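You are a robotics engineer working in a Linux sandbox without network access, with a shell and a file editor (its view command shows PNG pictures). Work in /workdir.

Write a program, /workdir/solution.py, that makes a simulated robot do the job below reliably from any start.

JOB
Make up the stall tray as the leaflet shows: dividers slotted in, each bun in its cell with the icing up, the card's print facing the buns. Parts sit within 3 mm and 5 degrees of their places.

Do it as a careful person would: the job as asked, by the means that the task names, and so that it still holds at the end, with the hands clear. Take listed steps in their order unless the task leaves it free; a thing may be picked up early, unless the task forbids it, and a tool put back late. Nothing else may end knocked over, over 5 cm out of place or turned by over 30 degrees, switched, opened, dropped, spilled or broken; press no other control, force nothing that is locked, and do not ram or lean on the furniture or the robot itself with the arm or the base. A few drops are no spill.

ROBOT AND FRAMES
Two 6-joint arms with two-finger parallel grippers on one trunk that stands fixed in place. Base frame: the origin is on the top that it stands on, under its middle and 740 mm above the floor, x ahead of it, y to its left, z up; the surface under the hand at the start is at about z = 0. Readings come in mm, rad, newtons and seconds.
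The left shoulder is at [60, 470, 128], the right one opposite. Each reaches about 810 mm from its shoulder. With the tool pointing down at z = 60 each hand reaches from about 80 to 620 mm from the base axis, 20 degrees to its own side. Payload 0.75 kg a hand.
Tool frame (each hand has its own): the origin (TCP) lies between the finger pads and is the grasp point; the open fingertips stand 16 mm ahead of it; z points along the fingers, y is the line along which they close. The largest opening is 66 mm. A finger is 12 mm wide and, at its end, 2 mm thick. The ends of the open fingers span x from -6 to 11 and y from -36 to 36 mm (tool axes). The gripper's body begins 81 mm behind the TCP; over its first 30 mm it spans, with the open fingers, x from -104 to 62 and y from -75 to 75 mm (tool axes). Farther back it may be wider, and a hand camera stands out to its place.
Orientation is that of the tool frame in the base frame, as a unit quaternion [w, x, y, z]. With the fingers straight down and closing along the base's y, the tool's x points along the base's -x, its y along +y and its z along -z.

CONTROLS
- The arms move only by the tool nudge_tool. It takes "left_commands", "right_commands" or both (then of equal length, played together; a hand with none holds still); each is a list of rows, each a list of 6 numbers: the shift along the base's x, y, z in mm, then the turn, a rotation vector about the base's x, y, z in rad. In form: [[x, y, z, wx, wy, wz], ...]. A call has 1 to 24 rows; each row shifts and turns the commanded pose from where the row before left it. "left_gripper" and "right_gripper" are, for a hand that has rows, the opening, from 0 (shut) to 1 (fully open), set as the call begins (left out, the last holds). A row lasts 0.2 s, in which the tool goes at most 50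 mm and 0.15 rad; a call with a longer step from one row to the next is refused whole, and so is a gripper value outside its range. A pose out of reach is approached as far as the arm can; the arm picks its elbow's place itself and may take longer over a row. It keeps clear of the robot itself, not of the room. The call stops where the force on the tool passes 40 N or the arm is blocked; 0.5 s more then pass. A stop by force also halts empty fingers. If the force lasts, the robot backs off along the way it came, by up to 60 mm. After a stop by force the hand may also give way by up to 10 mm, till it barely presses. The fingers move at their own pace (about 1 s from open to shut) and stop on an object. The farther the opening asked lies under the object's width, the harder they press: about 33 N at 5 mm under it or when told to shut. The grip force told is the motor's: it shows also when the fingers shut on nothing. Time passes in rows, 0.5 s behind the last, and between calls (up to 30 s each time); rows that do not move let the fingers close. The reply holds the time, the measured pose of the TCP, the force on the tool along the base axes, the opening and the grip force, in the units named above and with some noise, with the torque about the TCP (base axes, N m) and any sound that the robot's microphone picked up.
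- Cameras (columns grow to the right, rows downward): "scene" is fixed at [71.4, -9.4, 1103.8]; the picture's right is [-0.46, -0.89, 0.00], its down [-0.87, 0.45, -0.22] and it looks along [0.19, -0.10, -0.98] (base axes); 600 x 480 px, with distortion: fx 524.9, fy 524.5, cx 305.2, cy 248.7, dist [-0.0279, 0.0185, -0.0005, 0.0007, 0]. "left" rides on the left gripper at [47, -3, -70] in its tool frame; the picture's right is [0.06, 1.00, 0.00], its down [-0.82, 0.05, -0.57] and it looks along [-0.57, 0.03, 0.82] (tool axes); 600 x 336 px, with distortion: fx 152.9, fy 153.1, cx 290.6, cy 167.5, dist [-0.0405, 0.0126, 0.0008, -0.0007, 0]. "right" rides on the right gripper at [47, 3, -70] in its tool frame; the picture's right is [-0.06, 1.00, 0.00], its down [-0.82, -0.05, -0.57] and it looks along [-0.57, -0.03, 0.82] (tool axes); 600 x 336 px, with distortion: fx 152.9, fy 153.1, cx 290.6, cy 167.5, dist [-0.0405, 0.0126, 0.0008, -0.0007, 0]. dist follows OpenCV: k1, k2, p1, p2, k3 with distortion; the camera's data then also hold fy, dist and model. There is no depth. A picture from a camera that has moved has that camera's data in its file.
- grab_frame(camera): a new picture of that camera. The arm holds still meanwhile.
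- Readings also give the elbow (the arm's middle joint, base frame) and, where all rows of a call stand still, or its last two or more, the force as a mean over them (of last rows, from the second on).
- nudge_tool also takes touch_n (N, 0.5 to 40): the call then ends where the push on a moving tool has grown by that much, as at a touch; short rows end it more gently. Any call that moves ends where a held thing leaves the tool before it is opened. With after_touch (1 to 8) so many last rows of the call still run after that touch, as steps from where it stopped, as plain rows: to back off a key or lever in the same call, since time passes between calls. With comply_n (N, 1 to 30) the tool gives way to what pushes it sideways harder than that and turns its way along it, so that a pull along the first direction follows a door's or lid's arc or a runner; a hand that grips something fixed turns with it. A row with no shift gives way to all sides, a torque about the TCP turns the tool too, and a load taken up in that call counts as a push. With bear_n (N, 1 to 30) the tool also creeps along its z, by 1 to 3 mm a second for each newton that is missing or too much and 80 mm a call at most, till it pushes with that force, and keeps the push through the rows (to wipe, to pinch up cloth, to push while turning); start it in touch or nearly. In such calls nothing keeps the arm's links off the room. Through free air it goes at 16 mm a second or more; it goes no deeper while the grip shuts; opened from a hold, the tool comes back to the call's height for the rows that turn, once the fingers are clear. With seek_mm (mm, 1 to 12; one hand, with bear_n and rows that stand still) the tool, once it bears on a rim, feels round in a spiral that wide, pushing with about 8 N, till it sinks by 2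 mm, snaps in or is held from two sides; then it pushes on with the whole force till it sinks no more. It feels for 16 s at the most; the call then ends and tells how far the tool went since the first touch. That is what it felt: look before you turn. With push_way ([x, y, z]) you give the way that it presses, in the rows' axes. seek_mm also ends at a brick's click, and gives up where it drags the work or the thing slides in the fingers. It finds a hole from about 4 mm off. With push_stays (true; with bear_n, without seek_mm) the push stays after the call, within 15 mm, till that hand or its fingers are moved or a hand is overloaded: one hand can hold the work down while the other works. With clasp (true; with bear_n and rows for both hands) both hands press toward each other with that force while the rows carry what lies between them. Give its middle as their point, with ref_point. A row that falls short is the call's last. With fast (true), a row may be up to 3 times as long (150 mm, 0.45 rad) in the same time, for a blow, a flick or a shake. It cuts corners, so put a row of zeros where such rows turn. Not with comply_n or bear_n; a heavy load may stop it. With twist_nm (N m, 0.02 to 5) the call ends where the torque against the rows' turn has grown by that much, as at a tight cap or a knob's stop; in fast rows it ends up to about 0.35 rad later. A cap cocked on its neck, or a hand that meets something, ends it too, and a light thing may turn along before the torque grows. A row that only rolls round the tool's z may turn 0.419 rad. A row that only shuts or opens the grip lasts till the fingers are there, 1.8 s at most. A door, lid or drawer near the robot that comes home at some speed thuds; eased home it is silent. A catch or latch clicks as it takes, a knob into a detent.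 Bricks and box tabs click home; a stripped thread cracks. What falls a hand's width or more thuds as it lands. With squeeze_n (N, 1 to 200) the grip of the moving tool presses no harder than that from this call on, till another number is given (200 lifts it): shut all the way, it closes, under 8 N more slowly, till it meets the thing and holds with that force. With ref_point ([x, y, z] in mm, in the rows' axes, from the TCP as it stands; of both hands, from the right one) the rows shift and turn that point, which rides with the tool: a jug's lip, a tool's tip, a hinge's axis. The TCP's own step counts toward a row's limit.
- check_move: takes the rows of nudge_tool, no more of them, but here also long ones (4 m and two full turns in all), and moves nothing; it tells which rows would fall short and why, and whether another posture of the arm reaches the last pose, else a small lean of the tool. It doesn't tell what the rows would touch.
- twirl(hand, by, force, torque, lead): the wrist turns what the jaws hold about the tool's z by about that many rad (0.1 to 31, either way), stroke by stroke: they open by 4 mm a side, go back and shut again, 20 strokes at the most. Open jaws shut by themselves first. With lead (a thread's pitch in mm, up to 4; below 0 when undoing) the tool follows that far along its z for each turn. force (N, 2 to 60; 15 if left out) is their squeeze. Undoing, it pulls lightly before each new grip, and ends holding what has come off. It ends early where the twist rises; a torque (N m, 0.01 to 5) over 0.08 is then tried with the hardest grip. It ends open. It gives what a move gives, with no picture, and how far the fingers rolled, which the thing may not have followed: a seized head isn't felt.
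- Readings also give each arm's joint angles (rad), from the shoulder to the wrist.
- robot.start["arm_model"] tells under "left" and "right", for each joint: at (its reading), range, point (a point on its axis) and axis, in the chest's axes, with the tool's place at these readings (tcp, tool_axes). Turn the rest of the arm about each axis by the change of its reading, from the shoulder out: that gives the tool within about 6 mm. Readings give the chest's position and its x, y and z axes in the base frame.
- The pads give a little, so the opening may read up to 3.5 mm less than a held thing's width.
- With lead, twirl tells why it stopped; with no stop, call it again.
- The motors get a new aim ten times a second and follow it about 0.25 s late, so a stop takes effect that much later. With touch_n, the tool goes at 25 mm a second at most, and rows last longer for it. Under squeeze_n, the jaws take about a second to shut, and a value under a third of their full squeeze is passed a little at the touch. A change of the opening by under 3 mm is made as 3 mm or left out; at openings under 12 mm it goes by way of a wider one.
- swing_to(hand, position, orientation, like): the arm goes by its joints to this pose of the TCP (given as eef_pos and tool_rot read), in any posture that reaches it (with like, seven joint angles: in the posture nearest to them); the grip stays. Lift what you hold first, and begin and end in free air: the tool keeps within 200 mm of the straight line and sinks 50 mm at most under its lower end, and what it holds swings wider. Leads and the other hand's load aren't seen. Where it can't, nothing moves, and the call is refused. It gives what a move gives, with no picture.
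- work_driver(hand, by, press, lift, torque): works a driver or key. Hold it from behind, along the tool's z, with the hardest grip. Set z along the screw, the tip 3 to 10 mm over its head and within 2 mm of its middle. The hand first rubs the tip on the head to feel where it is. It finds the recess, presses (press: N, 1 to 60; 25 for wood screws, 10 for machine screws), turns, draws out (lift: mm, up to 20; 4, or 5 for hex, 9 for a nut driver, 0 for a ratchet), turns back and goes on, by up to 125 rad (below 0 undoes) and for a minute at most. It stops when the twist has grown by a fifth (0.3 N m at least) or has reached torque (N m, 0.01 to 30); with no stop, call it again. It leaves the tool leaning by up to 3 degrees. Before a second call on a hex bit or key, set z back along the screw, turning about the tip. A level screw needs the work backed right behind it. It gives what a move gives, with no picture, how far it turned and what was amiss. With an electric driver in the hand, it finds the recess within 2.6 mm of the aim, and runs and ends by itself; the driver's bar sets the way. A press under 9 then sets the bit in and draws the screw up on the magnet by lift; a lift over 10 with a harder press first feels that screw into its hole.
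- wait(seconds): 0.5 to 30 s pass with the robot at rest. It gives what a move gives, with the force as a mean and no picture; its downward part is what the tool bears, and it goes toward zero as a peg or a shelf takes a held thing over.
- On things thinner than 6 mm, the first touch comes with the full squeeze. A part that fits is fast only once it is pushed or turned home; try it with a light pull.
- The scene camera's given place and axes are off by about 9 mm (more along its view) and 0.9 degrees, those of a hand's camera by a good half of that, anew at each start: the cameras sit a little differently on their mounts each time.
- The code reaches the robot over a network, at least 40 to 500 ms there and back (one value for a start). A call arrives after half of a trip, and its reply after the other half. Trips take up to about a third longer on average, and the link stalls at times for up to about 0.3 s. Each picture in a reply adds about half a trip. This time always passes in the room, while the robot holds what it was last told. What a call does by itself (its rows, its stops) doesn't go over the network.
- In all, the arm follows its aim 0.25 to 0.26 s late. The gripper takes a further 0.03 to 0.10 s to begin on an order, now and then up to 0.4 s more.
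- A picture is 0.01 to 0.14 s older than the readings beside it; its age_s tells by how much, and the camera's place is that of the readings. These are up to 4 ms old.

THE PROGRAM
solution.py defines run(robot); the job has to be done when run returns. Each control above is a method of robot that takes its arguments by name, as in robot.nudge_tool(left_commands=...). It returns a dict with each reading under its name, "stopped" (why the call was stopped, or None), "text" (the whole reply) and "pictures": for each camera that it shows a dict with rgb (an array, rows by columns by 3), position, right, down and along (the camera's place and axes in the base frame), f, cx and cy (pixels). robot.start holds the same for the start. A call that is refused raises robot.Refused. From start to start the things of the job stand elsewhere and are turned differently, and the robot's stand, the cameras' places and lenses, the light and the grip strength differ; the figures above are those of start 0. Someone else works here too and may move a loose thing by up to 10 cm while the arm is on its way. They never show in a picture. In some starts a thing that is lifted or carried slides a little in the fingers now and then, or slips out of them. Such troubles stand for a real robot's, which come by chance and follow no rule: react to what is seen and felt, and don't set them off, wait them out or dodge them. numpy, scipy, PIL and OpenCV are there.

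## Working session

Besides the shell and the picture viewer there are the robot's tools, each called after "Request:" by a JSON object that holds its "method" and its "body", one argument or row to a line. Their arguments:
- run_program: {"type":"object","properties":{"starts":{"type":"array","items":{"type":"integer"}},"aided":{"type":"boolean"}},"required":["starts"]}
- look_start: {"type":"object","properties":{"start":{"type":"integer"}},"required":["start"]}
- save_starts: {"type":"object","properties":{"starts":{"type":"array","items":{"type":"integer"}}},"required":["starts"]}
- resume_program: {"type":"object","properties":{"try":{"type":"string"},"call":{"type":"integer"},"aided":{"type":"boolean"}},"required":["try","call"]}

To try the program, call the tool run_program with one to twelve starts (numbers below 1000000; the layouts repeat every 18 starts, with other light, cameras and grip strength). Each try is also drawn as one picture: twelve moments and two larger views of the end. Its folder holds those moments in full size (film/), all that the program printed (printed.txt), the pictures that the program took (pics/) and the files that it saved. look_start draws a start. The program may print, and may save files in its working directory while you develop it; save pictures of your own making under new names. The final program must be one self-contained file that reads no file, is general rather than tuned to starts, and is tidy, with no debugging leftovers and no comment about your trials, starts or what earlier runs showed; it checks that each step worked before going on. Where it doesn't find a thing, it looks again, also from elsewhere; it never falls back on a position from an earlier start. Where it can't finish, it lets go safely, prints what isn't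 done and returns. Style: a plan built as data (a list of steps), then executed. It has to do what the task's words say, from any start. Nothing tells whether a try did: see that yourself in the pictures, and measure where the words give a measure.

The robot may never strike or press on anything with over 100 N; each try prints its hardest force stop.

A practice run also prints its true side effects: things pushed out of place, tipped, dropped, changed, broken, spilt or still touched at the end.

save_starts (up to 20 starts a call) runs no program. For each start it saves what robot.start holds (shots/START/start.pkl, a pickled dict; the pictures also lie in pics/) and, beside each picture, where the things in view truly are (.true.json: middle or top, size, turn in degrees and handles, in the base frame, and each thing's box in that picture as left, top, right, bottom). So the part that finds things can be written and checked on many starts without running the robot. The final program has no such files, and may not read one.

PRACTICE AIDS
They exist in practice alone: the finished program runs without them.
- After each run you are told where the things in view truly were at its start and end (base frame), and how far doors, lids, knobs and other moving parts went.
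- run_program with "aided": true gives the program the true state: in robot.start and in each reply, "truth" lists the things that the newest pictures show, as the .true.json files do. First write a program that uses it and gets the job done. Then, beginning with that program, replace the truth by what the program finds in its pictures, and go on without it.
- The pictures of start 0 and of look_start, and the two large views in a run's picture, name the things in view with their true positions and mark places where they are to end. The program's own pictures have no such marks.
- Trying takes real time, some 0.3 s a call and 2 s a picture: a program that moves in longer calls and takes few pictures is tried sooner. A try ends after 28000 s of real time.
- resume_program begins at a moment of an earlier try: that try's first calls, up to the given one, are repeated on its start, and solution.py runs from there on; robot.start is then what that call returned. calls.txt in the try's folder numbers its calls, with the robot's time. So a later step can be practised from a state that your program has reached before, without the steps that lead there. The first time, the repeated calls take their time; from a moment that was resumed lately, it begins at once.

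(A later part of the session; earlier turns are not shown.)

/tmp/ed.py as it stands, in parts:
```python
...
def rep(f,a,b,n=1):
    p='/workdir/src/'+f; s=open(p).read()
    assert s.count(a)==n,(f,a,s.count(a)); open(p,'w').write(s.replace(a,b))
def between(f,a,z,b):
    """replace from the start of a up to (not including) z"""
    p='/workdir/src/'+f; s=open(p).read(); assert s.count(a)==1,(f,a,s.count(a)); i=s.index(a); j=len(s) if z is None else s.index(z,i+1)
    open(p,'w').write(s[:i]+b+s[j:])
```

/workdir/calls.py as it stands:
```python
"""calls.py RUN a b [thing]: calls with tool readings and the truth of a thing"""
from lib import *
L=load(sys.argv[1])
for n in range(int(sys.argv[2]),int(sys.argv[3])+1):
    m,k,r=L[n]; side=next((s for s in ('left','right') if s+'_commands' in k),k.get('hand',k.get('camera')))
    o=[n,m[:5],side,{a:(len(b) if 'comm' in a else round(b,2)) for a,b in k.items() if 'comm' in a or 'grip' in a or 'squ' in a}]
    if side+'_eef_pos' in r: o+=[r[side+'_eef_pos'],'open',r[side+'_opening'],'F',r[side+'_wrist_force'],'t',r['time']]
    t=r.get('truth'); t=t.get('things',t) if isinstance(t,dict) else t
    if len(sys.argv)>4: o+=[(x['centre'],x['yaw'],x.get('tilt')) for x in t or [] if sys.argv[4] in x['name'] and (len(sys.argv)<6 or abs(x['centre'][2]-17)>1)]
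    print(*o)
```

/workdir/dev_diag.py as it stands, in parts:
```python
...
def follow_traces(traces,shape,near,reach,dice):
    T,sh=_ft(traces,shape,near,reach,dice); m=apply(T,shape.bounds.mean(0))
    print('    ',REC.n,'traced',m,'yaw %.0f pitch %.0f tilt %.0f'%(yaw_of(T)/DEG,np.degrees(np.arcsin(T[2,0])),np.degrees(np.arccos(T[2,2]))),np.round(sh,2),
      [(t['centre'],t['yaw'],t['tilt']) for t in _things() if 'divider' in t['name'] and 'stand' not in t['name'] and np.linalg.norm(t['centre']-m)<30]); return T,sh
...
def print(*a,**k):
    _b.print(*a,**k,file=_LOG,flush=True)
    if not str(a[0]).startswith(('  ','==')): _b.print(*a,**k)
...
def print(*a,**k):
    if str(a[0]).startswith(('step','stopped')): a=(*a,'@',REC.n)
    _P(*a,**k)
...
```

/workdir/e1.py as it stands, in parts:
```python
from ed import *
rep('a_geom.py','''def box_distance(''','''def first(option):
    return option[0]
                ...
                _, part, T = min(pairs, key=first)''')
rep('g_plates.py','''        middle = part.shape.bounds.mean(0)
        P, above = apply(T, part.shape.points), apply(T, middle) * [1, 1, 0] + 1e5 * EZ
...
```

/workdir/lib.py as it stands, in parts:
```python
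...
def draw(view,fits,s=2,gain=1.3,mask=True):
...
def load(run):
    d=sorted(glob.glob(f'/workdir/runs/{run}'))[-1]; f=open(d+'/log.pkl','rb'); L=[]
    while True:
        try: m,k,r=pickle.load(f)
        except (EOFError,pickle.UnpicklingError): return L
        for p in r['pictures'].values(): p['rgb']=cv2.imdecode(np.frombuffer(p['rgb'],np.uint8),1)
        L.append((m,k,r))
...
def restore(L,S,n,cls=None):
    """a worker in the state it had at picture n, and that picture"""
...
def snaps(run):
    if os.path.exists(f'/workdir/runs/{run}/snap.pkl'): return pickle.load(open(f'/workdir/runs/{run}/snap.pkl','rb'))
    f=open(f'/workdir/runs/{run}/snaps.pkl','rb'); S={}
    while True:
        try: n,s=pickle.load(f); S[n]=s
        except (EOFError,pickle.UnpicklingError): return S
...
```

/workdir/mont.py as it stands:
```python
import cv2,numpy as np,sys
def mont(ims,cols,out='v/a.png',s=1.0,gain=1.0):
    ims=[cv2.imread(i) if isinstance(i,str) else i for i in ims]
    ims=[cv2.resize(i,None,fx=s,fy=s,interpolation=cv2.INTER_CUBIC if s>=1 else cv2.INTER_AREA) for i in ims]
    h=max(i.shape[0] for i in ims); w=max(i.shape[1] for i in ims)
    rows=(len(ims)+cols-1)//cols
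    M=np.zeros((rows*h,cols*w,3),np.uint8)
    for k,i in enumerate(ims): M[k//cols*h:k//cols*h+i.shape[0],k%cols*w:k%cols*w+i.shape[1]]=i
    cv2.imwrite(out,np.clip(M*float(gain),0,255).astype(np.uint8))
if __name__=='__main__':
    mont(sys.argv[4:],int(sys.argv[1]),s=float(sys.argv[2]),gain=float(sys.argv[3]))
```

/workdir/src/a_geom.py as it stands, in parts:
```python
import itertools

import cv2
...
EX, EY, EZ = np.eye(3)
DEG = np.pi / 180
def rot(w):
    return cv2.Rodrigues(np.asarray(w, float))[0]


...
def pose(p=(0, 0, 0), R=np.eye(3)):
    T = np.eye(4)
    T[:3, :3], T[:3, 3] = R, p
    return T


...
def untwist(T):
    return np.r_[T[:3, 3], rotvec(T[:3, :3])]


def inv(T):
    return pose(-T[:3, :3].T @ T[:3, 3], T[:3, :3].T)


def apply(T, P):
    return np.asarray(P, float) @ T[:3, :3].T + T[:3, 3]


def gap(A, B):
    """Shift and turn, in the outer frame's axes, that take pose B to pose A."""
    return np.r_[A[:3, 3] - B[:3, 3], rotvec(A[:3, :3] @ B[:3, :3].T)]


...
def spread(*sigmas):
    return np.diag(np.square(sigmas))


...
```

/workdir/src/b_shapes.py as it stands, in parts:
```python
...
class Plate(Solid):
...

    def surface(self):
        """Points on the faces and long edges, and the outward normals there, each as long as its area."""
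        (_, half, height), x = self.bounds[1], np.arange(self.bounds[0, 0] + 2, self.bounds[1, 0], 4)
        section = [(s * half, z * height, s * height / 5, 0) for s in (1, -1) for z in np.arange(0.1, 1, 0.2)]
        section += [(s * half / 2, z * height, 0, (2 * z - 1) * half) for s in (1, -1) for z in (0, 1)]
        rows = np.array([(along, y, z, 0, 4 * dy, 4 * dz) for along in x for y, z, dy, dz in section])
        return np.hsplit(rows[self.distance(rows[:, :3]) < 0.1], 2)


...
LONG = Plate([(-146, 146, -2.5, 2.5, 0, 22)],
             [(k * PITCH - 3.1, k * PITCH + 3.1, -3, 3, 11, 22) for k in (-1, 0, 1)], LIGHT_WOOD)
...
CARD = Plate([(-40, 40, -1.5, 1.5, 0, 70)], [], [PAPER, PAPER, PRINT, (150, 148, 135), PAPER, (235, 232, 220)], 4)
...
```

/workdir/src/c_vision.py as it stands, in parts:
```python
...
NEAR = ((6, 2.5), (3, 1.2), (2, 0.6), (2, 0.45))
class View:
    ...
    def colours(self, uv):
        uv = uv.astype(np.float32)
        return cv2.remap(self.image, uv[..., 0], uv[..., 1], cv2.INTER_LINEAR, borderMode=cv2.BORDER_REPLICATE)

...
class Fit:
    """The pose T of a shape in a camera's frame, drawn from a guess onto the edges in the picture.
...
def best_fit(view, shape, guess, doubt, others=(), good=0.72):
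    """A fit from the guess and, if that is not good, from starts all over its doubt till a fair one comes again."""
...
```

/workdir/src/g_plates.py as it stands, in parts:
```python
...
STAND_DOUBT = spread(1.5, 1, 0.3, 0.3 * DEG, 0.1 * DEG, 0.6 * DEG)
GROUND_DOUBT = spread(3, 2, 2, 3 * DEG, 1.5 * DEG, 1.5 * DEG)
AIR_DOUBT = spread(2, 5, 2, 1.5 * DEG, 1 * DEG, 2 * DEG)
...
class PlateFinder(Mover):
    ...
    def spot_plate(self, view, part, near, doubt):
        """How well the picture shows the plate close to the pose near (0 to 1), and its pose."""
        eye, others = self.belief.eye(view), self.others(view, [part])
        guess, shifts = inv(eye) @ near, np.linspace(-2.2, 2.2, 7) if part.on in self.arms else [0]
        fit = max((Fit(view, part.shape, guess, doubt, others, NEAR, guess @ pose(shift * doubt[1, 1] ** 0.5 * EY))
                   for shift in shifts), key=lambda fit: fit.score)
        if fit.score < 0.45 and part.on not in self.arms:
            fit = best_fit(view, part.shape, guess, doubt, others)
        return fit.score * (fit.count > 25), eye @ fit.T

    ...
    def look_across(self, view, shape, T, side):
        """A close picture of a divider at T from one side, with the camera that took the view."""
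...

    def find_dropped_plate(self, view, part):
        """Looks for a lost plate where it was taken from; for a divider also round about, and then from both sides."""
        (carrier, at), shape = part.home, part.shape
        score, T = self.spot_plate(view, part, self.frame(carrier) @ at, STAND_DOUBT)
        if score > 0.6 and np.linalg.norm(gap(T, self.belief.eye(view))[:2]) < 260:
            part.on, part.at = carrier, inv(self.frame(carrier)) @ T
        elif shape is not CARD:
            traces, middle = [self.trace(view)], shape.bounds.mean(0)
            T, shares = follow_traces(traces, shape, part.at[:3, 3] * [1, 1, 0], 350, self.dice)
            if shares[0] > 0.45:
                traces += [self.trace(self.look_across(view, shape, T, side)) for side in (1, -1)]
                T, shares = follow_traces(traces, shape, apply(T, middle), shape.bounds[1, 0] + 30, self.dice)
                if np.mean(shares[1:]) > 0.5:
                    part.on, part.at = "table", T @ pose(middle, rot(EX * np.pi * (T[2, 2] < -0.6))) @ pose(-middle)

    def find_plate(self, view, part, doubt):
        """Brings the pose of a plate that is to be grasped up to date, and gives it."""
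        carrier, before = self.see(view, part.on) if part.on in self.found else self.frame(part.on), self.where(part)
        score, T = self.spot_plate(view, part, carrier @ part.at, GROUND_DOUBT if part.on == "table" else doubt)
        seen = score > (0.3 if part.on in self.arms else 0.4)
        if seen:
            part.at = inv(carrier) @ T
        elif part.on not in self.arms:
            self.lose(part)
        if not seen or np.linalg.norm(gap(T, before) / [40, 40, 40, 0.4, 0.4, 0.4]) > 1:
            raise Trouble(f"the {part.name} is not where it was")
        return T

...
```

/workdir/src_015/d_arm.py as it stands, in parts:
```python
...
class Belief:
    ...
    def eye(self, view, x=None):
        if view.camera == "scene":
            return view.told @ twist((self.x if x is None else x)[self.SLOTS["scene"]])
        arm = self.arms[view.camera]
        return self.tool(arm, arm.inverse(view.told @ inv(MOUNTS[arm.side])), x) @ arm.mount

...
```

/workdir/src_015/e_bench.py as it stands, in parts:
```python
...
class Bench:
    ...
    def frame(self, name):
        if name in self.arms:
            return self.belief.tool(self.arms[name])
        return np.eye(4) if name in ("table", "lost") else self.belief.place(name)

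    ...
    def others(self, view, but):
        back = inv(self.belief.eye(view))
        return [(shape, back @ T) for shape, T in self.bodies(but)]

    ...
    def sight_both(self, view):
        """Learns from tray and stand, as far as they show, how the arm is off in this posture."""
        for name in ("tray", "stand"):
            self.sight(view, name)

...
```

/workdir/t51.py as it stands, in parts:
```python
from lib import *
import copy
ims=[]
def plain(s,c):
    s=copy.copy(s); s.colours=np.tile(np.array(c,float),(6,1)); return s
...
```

```bash
cd /workdir; for s in 18 19 20; do echo "--- $s"; grep -v "^  ==" runs/016_start$s/diag.txt | sed -n '1,200p' | grep -A22 "^DROP" | cut -c1-190; done
```

```text
--- 18
DROP 27 long divider from [317.   0.  63.] tray [ 2. -1. 63.] stand [-135. -254.   63.] -> ([309.0, 10.0, 31.0], 174.0, 90) open 0.0
step 1: let go on purpose @ 27
     35 spot long divider lost 0.00 [ 0.  0.  0. -0. -0. -0.]
     35 traced [313.3    2.07   8.1 ] yaw 174 pitch -0 tilt 77 [0.97] [([309.0, 10.0, 31.0], 174.0, 90)]
     39 traced [315.87  13.24  30.43] yaw 174 pitch 0 tilt 93 [0.93 0.86 0.93] [([309.0, 10.0, 31.0], 174.0, 90)]
     42 spot long divider table 0.20 [ 8.92  4.89 -1.1  -5.9   0.4   0.71]
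step 1: the long divider is not where it was @ 42
     49 spot long divider lost 0.00 [ 0. -0.  0. -0. -0. -0.]
     49 traced [313.07   1.96   8.52] yaw 174 pitch -0 tilt 76 [0.96] [([309.0, 10.0, 31.0], 174.0, 90)]
     53 traced [316.13  13.45  30.3 ] yaw 174 pitch 0 tilt 95 [0.91 0.86 1.  ] [([309.0, 10.0, 31.0], 174.0, 90)]
     57 spot long divider table 0.20 [ 0.04 -0.01 -3.42 -5.36 -1.56  2.42]
step 1: the long divider is not where it was @ 57
     64 spot long divider lost 0.00 [ 0. -0.  0. -0. -0.  0.]
     64 traced [313.37   2.59   8.99] yaw 174 pitch -0 tilt 76 [0.96] [([309.0, 10.0, 31.0], 174.0, 90)]
     68 traced [315.81  13.45  29.9 ] yaw 174 pitch 0 tilt 96 [0.92 0.86 0.93] [([309.0, 10.0, 31.0], 174.0, 90)]
     70 spot long divider table 0.27 [ 5.58  6.16  2.78 -6.04  0.64  0.3 ]
step 1: the long divider is not where it was @ 70
     77 spot long divider lost 0.00 [ 0. -0.  0. -0.  0.  0.]
     77 traced [317.53   2.45   8.89] yaw 174 pitch -0 tilt 77 [0.97] [([309.0, 10.0, 31.0], 174.0, 90)]
     81 traced [315.62  13.52  30.03] yaw 174 pitch 0 tilt 94 [0.92 0.86 0.93] [([309.0, 10.0, 31.0], 174.0, 90)]
     83 spot long divider table 0.42 [-2.55  0.27 -1.26 -6.25  0.58 -0.38]
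     85 spot long divider table 0.33 [-5.51  6.69  1.55  2.37 -0.59 -1.68]
step 1: the long divider is not where it was @ 85
--- 19
DROP 29 long divider from [354.  41.  97.] tray [ 0. -1. 97.] stand [ 102. -198.   97.] -> ([348.0, 19.0, 20.0], -4.0, 90) open 0.0
step 1: let go on purpose @ 29
     35 spot long divider lost 0.28 [-1.3   6.61  2.18 -0.3   0.03  0.39]
     35 traced [346.32  18.98  19.98] yaw -3 pitch -3 tilt 73 [0.99] [([348.0, 19.0, 20.0], -4.0, 90)]
     39 traced [346.6   19.56  20.46] yaw 176 pitch 4 tilt 83 [0.99 0.99 0.95] [([348.0, 19.0, 20.0], -4.0, 90)]
     41 spot long divider table 0.25 [-2.77 -0.85  2.04  3.11  0.8   0.79]
step 1: the long divider is not where it was @ 41
     48 spot long divider lost 0.00 [-3.42  2.79  0.45  0.14  0.21 -0.05]
     48 traced [346.28  19.57  20.72] yaw 177 pitch 2 tilt 74 [0.99] [([348.0, 19.0, 20.0], -4.0, 90)]
     53 traced [346.04  19.19  20.17] yaw 176 pitch 4 tilt 83 [0.99 0.72 0.96] [([348.0, 19.0, 20.0], -4.0, 90)]
     55 spot long divider table 0.21 [ 4.93 -2.53  1.51 -3.03  0.87  0.56]
step 1: the long divider is not where it was @ 55
     62 spot long divider lost 0.00 [-4.02  2.28 -0.18  0.07  0.23  0.35]
     62 traced [345.07  19.04  19.53] yaw -3 pitch -3 tilt 73 [0.99] [([348.0, 19.0, 20.0], -4.0, 90)]
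     66 traced [346.75  19.26  20.24] yaw 176 pitch 4 tilt 84 [0.99 0.99 0.94] [([348.0, 19.0, 20.0], -4.0, 90)]
     69 spot long divider table 0.25 [ 5.8  -4.33  1.37  0.97 -0.96  3.75]
step 1: the long divider is not where it was @ 69
     77 spot long divider lost 0.00 [-5.45  1.95 -1.04 -0.16  0.28  0.66]
     77 traced [355.56  12.82   8.77] yaw 178 pitch 0 tilt 78 [0.97] [([348.0, 19.0, 20.0], -4.0, 90)]
     82 traced [346.18  19.17  20.59] yaw 176 pitch 4 tilt 83 [0.99 0.7  0.96] [([348.0, 19.0, 20.0], -4.0, 90)]
     84 spot long divider table 0.24 [ 5.59 -5.25  1.36 -4.13  0.83 -0.25]
step 1: the long divider is not where it was @ 84
     91 spot long divider lost 0.00 [-3.58  1.4  -0.95 -0.16  0.23  0.88]
--- 20
DROP 24 long divider from [374. 168. 168.] tray [-150.   59.  168.] stand [ -18. -119.  168.] -> ([388.0, 167.0, 31.0], 41.0, 90) open 0.0
step 1: let go on purpose @ 24
     31 spot long divider lost 0.31 [-4.85 13.83  2.66 -0.88 -0.66 -0.14]
     31 traced [384.94 166.58  27.24] yaw 41 pitch -2 tilt 66 [0.98] [([388.0, 167.0, 31.0], 41.0, 90)]
     36 traced [383.17 168.4   31.31] yaw 41 pitch -1 tilt 81 [0.97 0.98 0.89] [([388.0, 167.0, 31.0], 41.0, 90)]
     38 spot long divider table 0.23 [-6.06  9.45  0.32 -0.35 -0.54  0.51]
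step 1: the long divider is not where it was @ 38
     45 spot long divider lost 0.33 [-4.04 15.64 -1.27 -0.44  0.97  0.21]
     45 traced [383.74 166.38  27.66] yaw 42 pitch -1 tilt 67 [0.97] [([388.0, 167.0, 31.0], 41.0, 90)]
     49 traced [383.04 168.23  29.64] yaw 42 pitch -0 tilt 82 [0.96 0.96 0.9 ] [([388.0, 167.0, 31.0], 41.0, 90)]
     51 spot long divider table 0.23 [-6.21 11.44  0.87  0.53 -0.76  0.32]
step 1: the long divider is not where it was @ 51
     58 spot long divider lost 0.37 [-0.86 14.61  1.89 -0.63  0.18  0.02]
     58 traced [384.87 166.22  27.05] yaw 40 pitch -3 tilt 66 [0.97] [([388.0, 167.0, 31.0], 41.0, 90)]
     63 traced [383.74 166.91  30.08] yaw 41 pitch -1 tilt 81 [0.96 0.99 0.89] [([388.0, 167.0, 31.0], 41.0, 90)]
     66 spot long divider table 0.21 [5.16 6.24 2.8  3.9  0.81 1.37]
step 1: the long divider is not where it was @ 66
     73 spot long divider lost 0.37 [-4.58 15.28 -0.45 -0.6   0.61  0.14]
     73 traced [382.66 164.78  28.06] yaw 43 pitch 1 tilt 67 [0.96] [([388.0, 167.0, 31.0], 41.0, 90)]
     78 traced [383.85 167.43  30.44] yaw 41 pitch -1 tilt 81 [0.96 0.99 0.9 ] [([388.0, 167.0, 31.0], 41.0, 90)]
     80 spot long divider table 0.24 [-6.86 10.8   0.45  0.77 -0.33  0.53]
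step 1: the long divider is not where it was @ 80
     87 spot long divider lost 0.35 [-7.54 15.53  0.09 -0.59  0.13  0.02]
```

```bash
cd /workdir && cat > t72.py <<'EOF'
from lib import *
ims=[]
for run,ns in (('016_start18',(37,39,42)),('016_start19',(37,39,41)),('016_start20',(34,36,38))):
    L=load(run); S=snaps(run)
    b2,_=restore(L,S,ns[-1]); T=b2.parts[0].at
    for n in ns:
        if n not in S: n=min(S,key=lambda m:abs(m-n))
        b,v=restore(L,S,n); b.sight_both(v) if n!=ns[-1] else 0; eye=b.belief.eye(v)
        f=Fit(v,LONG,inv(eye)@T,GROUND_DOUBT,b.others(v,[b.parts[0]]),NEAR); print(run,n,f.score,f.count,untwist(inv(inv(eye)@T)@f.T))
        ims.append(draw(v,[f],1))
    del L
mont(ims,3)
EOF
python3 t72.py
```

```text
016_start18 37 0.17862272105793683 277 [-0.6  -0.05  0.76 -0.05 -0.   -0.  ]
016_start18 39 0.31676766442688126 361 [ 1.16  2.31  1.35 -0.07 -0.    0.01]
016_start18 42 0.1527133223929524 176 [-3.2   0.17 -1.14 -0.06  0.01  0.02]
016_start19 37 0.22586216519065488 312 [ 4.93  0.37  0.22 -0.04 -0.02  0.03]
016_start19 39 0.3222173831423423 279 [-0.33 -0.71 -2.96 -0.09  0.01 -0.01]
016_start19 41 0.23096287182630412 149 [-2.76  2.11  2.11 -0.04  0.02 -0.01]
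016_start20 33 0.192555154188156 361 [ 0.36 -0.35  0.74  0.13  0.    0.02]
016_start20 36 0.32440983692407016 310 [-0.05  0.71 -4.17  0.11  0.    0.02]
016_start20 38 0.13608423402016578 161 [-1.99  0.92  0.95  0.   -0.01  0.04]
```

View /workdir/v/a.png

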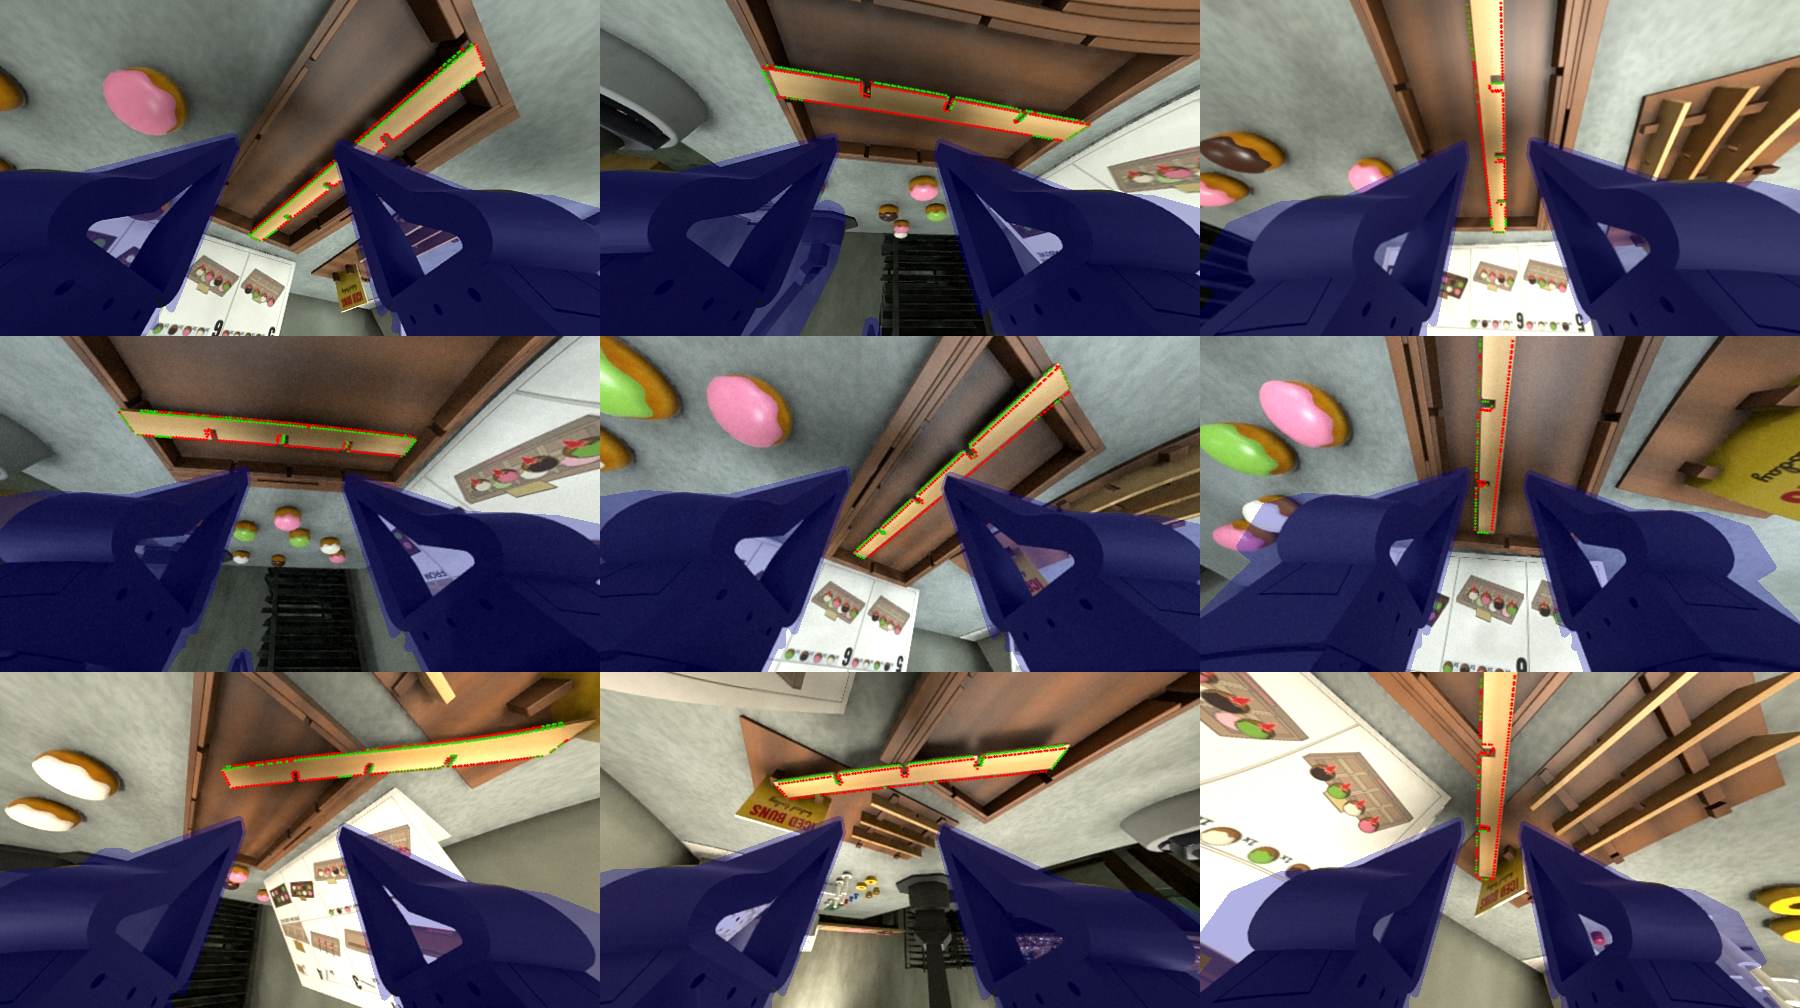

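```bash
cd /workdir && cat > e2.py <<'EOF'
from ed import *
rep('b_shapes.py','''    def surface(self):''','''    def lit(self, up):
        """A divider as it looks when the light from above comes from that direction."""
        plate, (shaded, bright) = copy.copy(self), self.colours[[0, 5]]
        plate.colours = shaded + np.outer(np.maximum(np.outer(up, [-1, 1]), 0), bright - shaded)
        return plate

    def surface(self):''')
rep('a_geom.py','import itertools\n','import copy\nimport itertools\n')
rep('g_plates.py','''        guess, shifts = inv(eye) @ near, np.linspace(-2.2, 2.2, 7) if part.on in self.arms else [0]
        fit = max((Fit(view, part.shape, guess,''','''        guess, shifts = inv(eye) @ near, np.linspace(-2.2, 2.2, 7) if part.on in self.arms else [0]
        shape = part.shape if part.shape is CARD else part.shape.lit(near[2, :3])
        fit = max((Fit(view, shape, guess,''')
rep('g_plates.py','            fit = best_fit(view, part.shape, guess, doubt, others)','            fit = best_fit(view, shape, guess, doubt, others)')
EOF
python3 e2.py && cat > t72.py <<'EOF'
from lib import *
ims=[]
for run,ns in (('016_start18',(37,39,42)),('016_start19',(37,39,41)),('016_start20',(34,36,38))):
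    L=load(run); S=snaps(run)
    b2,_=restore(L,S,ns[-1]); T=b2.parts[0].at
    for n in ns:
        if n not in S: n=min(S,key=lambda m:abs(m-n))
        b,v=restore(L,S,n); b.sight_both(v) if n!=ns[-1] else 0; eye=b.belief.eye(v)
        m=LONG.bounds.mean(0)
        for X in (T,T@pose(m,rot(EX*np.pi))@pose(-m)):
            s,U=b.spot_plate(v,b.parts[0],X,GROUND_DOUBT); print(run,n,'%.2f'%s,apply(U,m),'pitch %.1f roll %.1f'%(np.degrees(np.arcsin(U[2,0])),np.degrees(np.arccos(U[2,2]))),untwist(inv(X)@U)*[1,1,1,57,57,57])
    del L
EOF
python3 t72.py
```

```text
016_start18 37 0.62 [316.15  14.    30.99] pitch -0.2 roll 90.0 [-0.18 -0.03  0.76 -3.31 -0.1  -0.34]
016_start18 37 0.56 [316.13  14.02  30.9 ] pitch -0.2 roll 89.8 [-0.2  -1.12 -0.76 -3.12  0.11  0.32]
016_start18 39 0.63 [316.6   15.25  31.85] pitch -0.1 roll 98.4 [-0.55  2.53  2.03  5.12  0.19 -0.21]
016_start18 39 0.55 [316.1   13.62  30.87] pitch -0.2 roll 90.2 [-0.14 -1.13 -0.35 -3.45 -0.29  0.29]
016_start18 42 0.84 [313.48  13.06  29.83] pitch -0.3 roll 92.7 [ 2.33 -0.76 -0.4  -0.64  0.11 -0.41]
016_start18 42 0.71 [313.39  13.03  29.57] pitch -0.3 roll 87.8 [ 2.45  0.68  0.42 -1.09 -0.06  0.4 ]
016_start19 37 0.62 [347.36  19.83  19.82] pitch 4.4 roll 89.1 [-0.79 -0.56 -0.33 -5.73  0.03 -0.52]
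016_start19 37 0.56 [348.32  19.79  19.93] pitch 4.8 roll 91.0 [-1.69 -1.46  0.46 -5.62 -0.21  0.91]
016_start19 39 0.66 [347.03  19.77  19.96] pitch 4.3 roll 89.9 [-0.52 -0.82 -0.23 -6.56  0.31 -0.43]
016_start19 39 0.59 [347.03  19.81  20.06] pitch 4.3 roll 90.4 [-0.38 -1.53  0.39 -6.23 -0.28  0.38]
016_start19 41 0.84 [347.11  19.56  19.06] pitch 4.0 roll 85.3 [-0.63  0.97 -0.19 -2.    0.13 -0.12]
016_start19 41 0.71 [347.66  19.41  18.71] pitch 4.0 roll 96.4 [-1.17 -1.72  0.12 -0.25 -0.08  0.17]
016_start20 33 0.61 [383.53 168.3   30.53] pitch 0.1 roll 89.6 [0.16 0.77 0.31 8.24 0.19 0.67]
016_start20 33 0.46 [382.25 166.5   29.08] pitch 1.0 roll 97.0 [-1.72  2.66 -0.46  1.63 -1.04 -1.7 ]
016_start20 36 0.68 [382.32 169.29  30.72] pitch 0.5 roll 89.3 [-0.09  1.12 -1.2   7.92  0.15  1.09]
016_start20 36 0.59 [382.05 168.98  30.79] pitch 0.7 roll 91.1 [-0.43  1.8   1.34  7.56 -0.04 -1.25]
016_start20 38 0.84 [383.15 169.41  29.39] pitch 0.5 roll 83.8 [ 0.64 -1.32 -1.04  2.42  0.12  1.04]
016_start20 38 0.72 [383.04 169.29  29.53] pitch 0.4 roll 96.8 [ 0.53  2.    1.01  1.8  -0.15 -0.99]
```

```bash
cd /workdir && cat > e2.py <<'EOF'
from ed import *
between('g_plates.py','    def find_dropped_plate(self, view, part):','    def find_plate(self, view, part, doubt):','''    def find_fallen(self, view, part):
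        """The pose of a lost divider: found in the picture, then seen from both sides. None if it is not there."""
        shape, middle, trace = part.shape, part.shape.bounds.mean(0), self.trace(view)
        T, shares = follow_traces([trace], shape, part.at[:3, 3] * [1, 1, 0], 350, self.dice)
        if shares[0] < 0.45:
            return None
        views = [self.look_across(view, shape, T, side) for side in (1, -1)]
        T, shares = follow_traces([trace, *map(self.trace, views)], shape, apply(T, middle), 180, self.dice)
        ways = [[self.spot_plate(close, part, way, 9 * GROUND_DOUBT) for close in views]
                for way in (T, T @ pose(middle, rot(EX * np.pi)) @ pose(-middle)) if way[2, 2] > -0.6]
        score, T = max(max(ways, key=lambda fits: sum(map(first, fits))), key=first)
        return T if np.mean(shares[1:]) > 0.5 and score > 0.35 else None

    def find_dropped_plate(self, view, part):
        """Looks for a lost plate where it was taken from, and for a divider also round about."""
        carrier, at = part.home
        score, T = self.spot_plate(view, part, self.frame(carrier) @ at, STAND_DOUBT)
        if score < 0.6 or np.linalg.norm(gap(T, self.belief.eye(view))[:2]) > 260:
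            carrier, T = "table", None if part.shape is CARD else self.find_fallen(view, part)
        if T is not None:
            part.on, part.at = carrier, inv(self.frame(carrier)) @ T

''')
rep('g_plates.py','GROUND_DOUBT = spread(3, 2, 2, 3 * DEG, 1.5 * DEG, 1.5 * DEG)','GROUND_DOUBT = spread(2, 1.5, 1.5, 1.2 * DEG, 0.5 * DEG, 0.8 * DEG)')
EOF
python3 e2.py && ./build.sh dev dev_diag.py dev_drop.py
```

```text
2240 solution.py
```

Request:
{"method": "run_program", "body": {
  "starts": [18,19,20,21],
  "aided": true
}}

```text
start 18: the program ran to its end; ended at 620 s after 249 calls; force stops 0; side effects: none; picture: runs/017_start18/film.png
truly, at the start (base frame, mm): wooden stall tray middle [308.0, 5.0, 14.0], turned -4.0 degrees; long divider middle [413.0, 321.0, 17.0], turned 6.0 degrees; short divider middle [347.0, 274.0, 17.0], turned 6.0 degrees; short divider middle [351.0, 234.0, 17.0], turned 6.0 degrees; short divider middle [355.0, 194.0, 17.0], turned 6.0 degrees; stall card middle [510.0, 250.0, 41.0], turned 6.0 degrees; strawberry bun middle [320.0, -454.0, 19.0], turned -5.0 degrees; vanilla bun middle [328.0, -542.0, 19.0], turned 99.0 degrees; pandan bun middle [106.0, -192.0, 19.0], turned -151.0 degrees; chocolate bun middle [482.0, -165.0, 19.0], turned -102.0 degrees; pandan bun middle [395.0, -303.0, 19.0], turned -165.0 degrees; chocolate bun middle [270.0, -321.0, 19.0], turned 11.0 degrees; strawberry bun middle [331.0, -171.0, 19.0], turned -109.0 degrees; vanilla bun middle [521.0, -341.0, 19.0], turned -104.0 degrees; divider stand middle [419.0, 261.0, 12.0], turned -84.0 degrees; leaflet middle [639.0, -80.0, 133.0], turned -90.0 degrees
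truly, at the end (base frame, mm): wooden stall tray middle [303.0, 11.0, 14.0], turned -5.0 degrees; long divider middle [302.0, 3.0, 17.0], turned 175.0 degrees; short divider middle [375.0, -4.0, 17.0], turned -95.0 degrees; short divider middle [302.0, 3.0, 17.0], turned -95.0 degrees; short divider middle [230.0, 9.0, 17.0], turned 85.0 degrees; stall card middle [510.0, 250.0, 41.0], turned 6.0 degrees; strawberry bun middle [320.0, -454.0, 19.0], turned -5.0 degrees; vanilla bun middle [328.0, -542.0, 19.0], turned 99.0 degrees; pandan bun middle [106.0, -192.0, 19.0], turned -151.0 degrees; chocolate bun middle [482.0, -165.0, 19.0], turned -102.0 degrees; pandan bun middle [395.0, -303.0, 19.0], turned -165.0 degrees; chocolate bun middle [270.0, -321.0, 19.0], turned 11.0 degrees; strawberry bun middle [331.0, -171.0, 19.0], turned -109.0 degrees; vanilla bun middle [521.0, -341.0, 19.0], turned -104.0 degrees; rod guide middle [300.0, 470.0, 8.0], turned -90.0 degrees; thumb nut middle [235.0, 555.0, 11.0], turned -90.0 degrees
DROP 27 long divider from [317.   2.  62.] tray [ 2. -0. 62.] stand [-135. -253.   62.] -> ([307.0, 0.0, 28.0], 177.0, 4) open 0.0
step 1: let go on purpose @ 27
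step 2: the short divider has slipped in the fingers @ 90
DROP 107 short divider from [356. 417. 117.] tray [  7. 411. 117.] stand [-54. 157. 117.] -> ([358.0, 414.0, 11.0], 20.0, 0) open 0.0
step 2: let go on purpose @ 107
DROP 169 short divider from [313.   2.  47.] tray [ 1. -4. 47.] stand [-139. -252.   47.] -> ([303.0, -9.0, 30.0], -97.0, 8) open 0.0
step 3: let go on purpose @ 169
JUDGE True lo0.3 sh0.7 sh0.3 sh1.2
the tray is made up
calls 249 robot time 619.9 real 755 cpu 77

start 19: the program ran to its end; ended at 626 s after 218 calls; force stops 0; side effects: none; picture: runs/017_start19/film.png
truly, at the start (base frame, mm): wooden stall tray middle [355.0, 31.0, 14.0], turned 179.0 degrees; long divider middle [301.0, 312.0, 17.0], turned -10.0 degrees; short divider middle [225.0, 285.0, 17.0], turned -10.0 degrees; short divider middle [217.0, 246.0, 17.0], turned -10.0 degrees; short divider middle [210.0, 207.0, 17.0], turned -10.0 degrees; stall card middle [375.0, 218.0, 41.0], turned -10.0 degrees; strawberry bun middle [530.0, -394.0, 19.0], turned 35.0 degrees; vanilla bun middle [208.0, -442.0, 19.0], turned 59.0 degrees; pandan bun middle [391.0, -255.0, 19.0], turned 22.0 degrees; chocolate bun middle [142.0, -205.0, 19.0], turned -80.0 degrees; pandan bun middle [261.0, -228.0, 19.0], turned -125.0 degrees; chocolate bun middle [336.0, -476.0, 19.0], turned -106.0 degrees; strawberry bun middle [357.0, -162.0, 19.0], turned 101.0 degrees; vanilla bun middle [481.0, -301.0, 19.0], turned 95.0 degrees; divider stand middle [290.0, 253.0, 12.0], turned -100.0 degrees; leaflet middle [638.0, -32.0, 133.0], turned -89.0 degrees
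truly, at the end (base frame, mm): wooden stall tray middle [355.0, 31.0, 14.0], turned 179.0 degrees; long divider middle [356.0, 40.0, 17.0], turned 179.0 degrees; short divider middle [227.0, 276.0, 17.0], turned -15.0 degrees; short divider middle [320.0, -115.0, 3.0], turned 170.0 degrees; short divider middle [318.0, -85.0, 3.0], turned 175.0 degrees; stall card middle [370.0, 195.0, 41.0], turned -15.0 degrees; strawberry bun middle [530.0, -394.0, 19.0], turned 35.0 degrees; vanilla bun middle [208.0, -442.0, 19.0], turned 59.0 degrees; pandan bun middle [391.0, -255.0, 19.0], turned 22.0 degrees; chocolate bun middle [142.0, -205.0, 19.0], turned -80.0 degrees; pandan bun middle [261.0, -228.0, 19.0], turned -125.0 degrees; chocolate bun middle [336.0, -476.0, 19.0], turned -106.0 degrees; strawberry bun middle [357.0, -162.0, 19.0], turned 101.0 degrees; vanilla bun middle [481.0, -301.0, 19.0], turned 95.0 degrees; rod guide middle [300.0, 470.0, 8.0], turned -90.0 degrees; piston middle [375.0, 475.0, 44.0], turned -90.0 degrees
step 1: the left arm was stopped: stopped in row 7 (left hand): the held thing left the tool; the commanded pose is now the measured one @ 20
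DROP 40 long divider from [362. 106. 172.] tray [ -7. -64. 172.] stand [  99. -135.  172.] -> ([366.0, 100.0, 28.0], -3.0, 5) open 0.0
step 1: let go on purpose @ 40
DROP 100 short divider from [204. 205. 118.] tray [ 149. -163.  118.] stand [-71. -64. 118.] -> ([217.0, 223.0, 16.0], -16.0, 90) open 0.0
step 2: let go on purpose @ 100
step 2: the short divider is not where it was @ 129
step 2: the short divider is not where it was @ 143
step 2: the short divider is not where it was @ 157
step 2: the right arm does not reach there @ 170
step 2: the short divider is not where it was @ 186
step 2: the fingers did not shut on the short divider @ 207
GAVE UP step 2 did not work
stopped: there is no room on the table for the short divider @ 213
JUDGE False lo1.3 sh164.8/90 sh130.2/90 sh130.8/90
not done: short divider (step 2), short divider (step 3), short divider (step 4)
calls 218 robot time 625.5 real 730 cpu 65

start 20: the program ran to its end; ended at 696 s after 299 calls; force stops 0; side effects: none; picture: runs/017_start20/film.png
truly, at the start (base frame, mm): wooden stall tray middle [330.0, 16.0, 14.0], turned -89.0 degrees; long divider middle [386.0, 347.0, 17.0], turned 3.0 degrees; short divider middle [319.0, 303.0, 17.0], turned 3.0 degrees; short divider middle [321.0, 263.0, 17.0], turned 3.0 degrees; short divider middle [323.0, 223.0, 17.0], turned 3.0 degrees; stall card middle [481.0, 272.0, 41.0], turned 3.0 degrees; strawberry bun middle [528.0, -371.0, 19.0], turned -138.0 degrees; vanilla bun middle [129.0, -38.0, 19.0], turned 132.0 degrees; pandan bun middle [243.0, -257.0, 19.0], turned 97.0 degrees; chocolate bun middle [385.0, -307.0, 19.0], turned 173.0 degrees; pandan bun middle [324.0, -415.0, 19.0], turned -66.0 degrees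; chocolate bun middle [195.0, -384.0, 19.0], turned 77.0 degrees; strawberry bun middle [381.0, -221.0, 19.0], turned -154.0 degrees; vanilla bun middle [56.0, -170.0, 19.0], turned -135.0 degrees; leaflet middle [562.0, -45.0, 133.0], turned -89.0 degrees; divider stand middle [390.0, 287.0, 12.0], turned -87.0 degrees
truly, at the end (base frame, mm): wooden stall tray middle [331.0, 12.0, 14.0], turned -90.0 degrees; long divider middle [323.0, 12.0, 17.0], turned 90.0 degrees; short divider middle [323.0, -61.0, 17.0], turned 0.0 degrees; short divider middle [323.0, 12.0, 17.0], turned 0.0 degrees; short divider middle [323.0, 83.0, 17.0], turned 0.0 degrees; stall card middle [481.0, 271.0, 41.0], turned 3.0 degrees; strawberry bun middle [528.0, -371.0, 19.0], turned -138.0 degrees; vanilla bun middle [129.0, -38.0, 19.0], turned 132.0 degrees; pandan bun middle [243.0, -257.0, 19.0], turned 97.0 degrees; chocolate bun middle [385.0, -307.0, 19.0], turned 173.0 degrees; pandan bun middle [324.0, -415.0, 19.0], turned -66.0 degrees; chocolate bun middle [195.0, -384.0, 19.0], turned 77.0 degrees; strawberry bun middle [381.0, -221.0, 19.0], turned -154.0 degrees; vanilla bun middle [56.0, -170.0, 19.0], turned -135.0 degrees; piston middle [325.0, 525.0, 44.0], turned -90.0 degrees; rod guide middle [250.0, 520.0, 8.0], turned -90.0 degrees
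DROP 24 long divider from [376. 170. 167.] tray [-152.   61.  167.] stand [ -17. -118.  167.] -> ([391.0, 167.0, 31.0], 40.0, 90) open 0.0
step 1: let go on purpose @ 24
DROP 104 short divider from [319.  87.  40.] tray [-71.  -1.  40.] stand [ -81. -197.   40.] -> ([321.0, 86.0, 17.0], 1.0, 0) open 0.0
step 2: let go on purpose @ 104
step 2: the short divider has slipped in the fingers @ 135
DROP 181 short divider from [315. 263.  78.] tray [-249.   -5.   78.] stand [-72. -21.  78.] -> ([324.0, 248.0, 16.0], 6.0, 90) open 0.0
step 3: let go on purpose @ 181
DROP 257 short divider from [315. 302.  41.] tray [-289.   -3.   41.] stand [-69.  19.  41.] -> ([320.0, 302.0, 17.0], 3.0, 0) open 0.0
step 4: let go on purpose @ 257
JUDGE True lo0.0 sh1.0 sh0.0 sh1.0
the tray is made up
calls 299 robot time 695.4 real 798 cpu 77

start 21: the program ran to its end; ended at 586 s after 257 calls; force stops 0; side effects: none; picture: runs/017_start21/film.png
truly, at the start (base frame, mm): wooden stall tray middle [425.0, 56.0, 14.0], turned -87.0 degrees; long divider middle [431.0, 418.0, 17.0], turned -8.0 degrees; short divider middle [356.0, 387.0, 17.0], turned -8.0 degrees; short divider middle [351.0, 348.0, 17.0], turned -8.0 degrees; short divider middle [345.0, 308.0, 17.0], turned -8.0 degrees; stall card middle [509.0, 326.0, 41.0], turned -8.0 degrees; strawberry bun middle [436.0, -354.0, 19.0], turned 126.0 degrees; vanilla bun middle [470.0, -217.0, 19.0], turned -61.0 degrees; pandan bun middle [270.0, -292.0, 19.0], turned 151.0 degrees; chocolate bun middle [159.0, 11.0, 19.0], turned -149.0 degrees; pandan bun middle [609.0, -274.0, 19.0], turned 4.0 degrees; chocolate bun middle [401.0, -456.0, 19.0], turned 8.0 degrees; strawberry bun middle [355.0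, -176.0, 19.0], turned -172.0 degrees; vanilla bun middle [206.0, -101.0, 19.0], turned -170.0 degrees; leaflet middle [636.0, 33.0, 133.0], turned -89.0 degrees; divider stand middle [423.0, 358.0, 12.0], turned -98.0 degrees
truly, at the end (base frame, mm): wooden stall tray middle [415.0, 62.0, 14.0], turned -88.0 degrees; long divider middle [407.0, 62.0, 17.0], turned 92.0 degrees; short divider middle [410.0, -10.0, 17.0], turned 3.0 degrees; short divider middle [408.0, 61.0, 17.0], turned 2.0 degrees; short divider middle [405.0, 133.0, 17.0], turned -178.0 degrees; stall card middle [509.0, 327.0, 41.0], turned -8.0 degrees; strawberry bun middle [436.0, -354.0, 19.0], turned 126.0 degrees; vanilla bun middle [470.0, -217.0, 19.0], turned -61.0 degrees; pandan bun middle [270.0, -292.0, 19.0], turned 151.0 degrees; chocolate bun middle [159.0, 11.0, 19.0], turned -149.0 degrees; pandan bun middle [609.0, -274.0, 19.0], turned 4.0 degrees; chocolate bun middle [401.0, -456.0, 19.0], turned 8.0 degrees; strawberry bun middle [355.0, -176.0, 19.0], turned -172.0 degrees; vanilla bun middle [206.0, -101.0, 19.0], turned -170.0 degrees; rod guide middle [300.0, 570.0, 8.0], turned -90.0 degrees; piston middle [375.0, 575.0, 44.0], turned -90.0 degrees
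DROP 22 long divider from [426. 420.  39.] tray [-363.   29.   39.] stand [-0. 60. 39.] -> ([431.0, 418.0, 17.0], -8.0, 0) open 0.0
step 1: let go on purpose @ 22
DROP 70 short divider from [408. 138. 118.] tray [-74.   1. 118.] stand [  21. -222.  118.] -> ([408.0, 124.0, 31.0], 3.0, 90) open 0.0
step 2: let go on purpose @ 70
DROP 171 short divider from [347. 350.  41.] tray [-288.  -44.   41.] stand [-70. -20.  41.] -> ([351.0, 348.0, 17.0], -8.0, 0) open 0.0
step 3: let go on purpose @ 171
DROP 216 short divider from [355. 390.  37.] tray [-328.  -34.   37.] stand [-67.  20.  37.] -> ([359.0, 387.0, 17.0], -8.0, 0) open 0.0
step 4: let go on purpose @ 216
JUDGE True lo0.3 sh0.8 sh1.2 sh0.5
the tray is made up
calls 257 robot time 586.2 real 693 cpu 67
```

```bash
cd /workdir && grep -A75 "^DROP 100" runs/017_start19/diag.txt | cut -c1-200; python3 calls.py 017_start19 2>/dev/null | sed -n '118,132p' | cut -c1-200
```

```text
DROP 100 short divider from [204. 205. 118.] tray [ 149. -163.  118.] stand [-71. -64. 118.] -> ([217.0, 223.0, 16.0], -16.0, 90) open 0.0
step 2: let go on purpose @ 100
     108 spot short divider lost 0.27 [-6.6  -4.84  2.08  0.6   0.35  2.84]
     108 traced [213.48 222.14  12.69] yaw 167 pitch -3 tilt 91 [0.92] [([217.0, 245.0, 17.0], -10.0, 0), ([217.0, 223.0, 16.0], -16.0, 90)]
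     112 traced [213.51 224.09  16.49] yaw 165 pitch -1 tilt 96 [0.91 0.89 0.9 ] [([217.0, 245.0, 17.0], -10.0, 0), ([217.0, 223.0, 16.0], -16.0, 90)]
     112 spot short divider lost 0.64 [-1.3  -1.88  0.79 -5.67 -0.56  1.39]
     112 spot short divider lost 0.75 [-1.07 -2.86 -0.17 -4.74 -0.24  0.77]
     112 spot short divider lost 0.59 [-1.56 -0.43 -0.55 -5.47  0.46 -1.53]
     112 spot short divider lost 0.67 [-1.08  1.24  0.41 -5.43 -0.08 -0.47]
  == 112 stock short divider table [211.63 212.78  14.82]
     114 spot short divider table 0.80 [ 2.08  2.05  0.92  1.03 -0.32 -0.33]
     116 spot short divider table 0.76 [ 1.45  0.3  -0.08  0.33 -0.05  0.13]
     119 took left open 26.1 slip [ 0.19  2.46 -0.    0.   -0.   -0.31]
     125 spot short divider left 0.38 [ 1.67 -7.63  0.65  0.2  -0.43  1.15]
     127 spot short divider left 0.37 [-2.18  3.33 -0.01 -0.11 -0.   -0.32]
     129 spot short divider left 0.24 [-0.29  0.03  0.   -0.    0.02  0.25]
step 2: the short divider is not where it was @ 129
  == 135 stock short divider left [368.81 462.02 141.65]
     141 spot short divider left 0.38 [ 2.89 -2.7   0.76  0.42  0.07  0.29]
     143 spot short divider left 0.24 [-0.69  1.89 -0.01 -0.06 -0.    0.08]
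step 2: the short divider is not where it was @ 143
  == 148 stock short divider left [365.35 461.83 140.08]
     155 spot short divider left 0.34 [ 1.15 -1.6   0.27  0.01  0.17  0.61]
     157 spot short divider left 0.30 [-1.52  0.94  0.05 -0.03 -0.01 -0.23]
step 2: the short divider is not where it was @ 157
  == 164 stock short divider left [362.71 461.08 142.88]
     170 spot short divider left 0.57 [-1.23  7.06 -0.8   9.39 -0.36 -0.68]
step 2: the right arm does not reach there @ 170
  == 175 stock short divider left [368.04 459.91 144.91]
     182 spot short divider left 0.52 [-0.8  -0.3  -0.29  0.9  -0.17 -0.38]
     184 spot short divider left 0.32 [-0.04 -0.55  0.01  0.09 -0.01  0.52]
     186 spot short divider left 0.29 [0.26 0.61 0.01 0.03 0.01 0.11]
step 2: the short divider is not where it was @ 186
  == 193 stock short divider left [368.68 459.92 144.4 ]
     200 spot short divider left 0.40 [-0.15 10.89 -0.6  -6.58 -0.01 -0.68]
     202 spot short divider left 0.54 [-0.15  2.81 -0.   -0.08 -0.    0.82]
     204 spot short divider left 0.56 [ 0.66 -0.03 -0.   -0.39  0.    0.11]
step 2: the fingers did not shut on the short divider @ 207
GAVE UP step 2 did not work
stopped: there is no room on the table for the short divider @ 213
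JUDGE False lo1.3 sh164.8/90 sh130.2/90 sh130.8/90
not done: short divider (step 2), short divider (step 3), short divider (step 4)
calls 218 robot time 625.5 real 730 cpu 65
```

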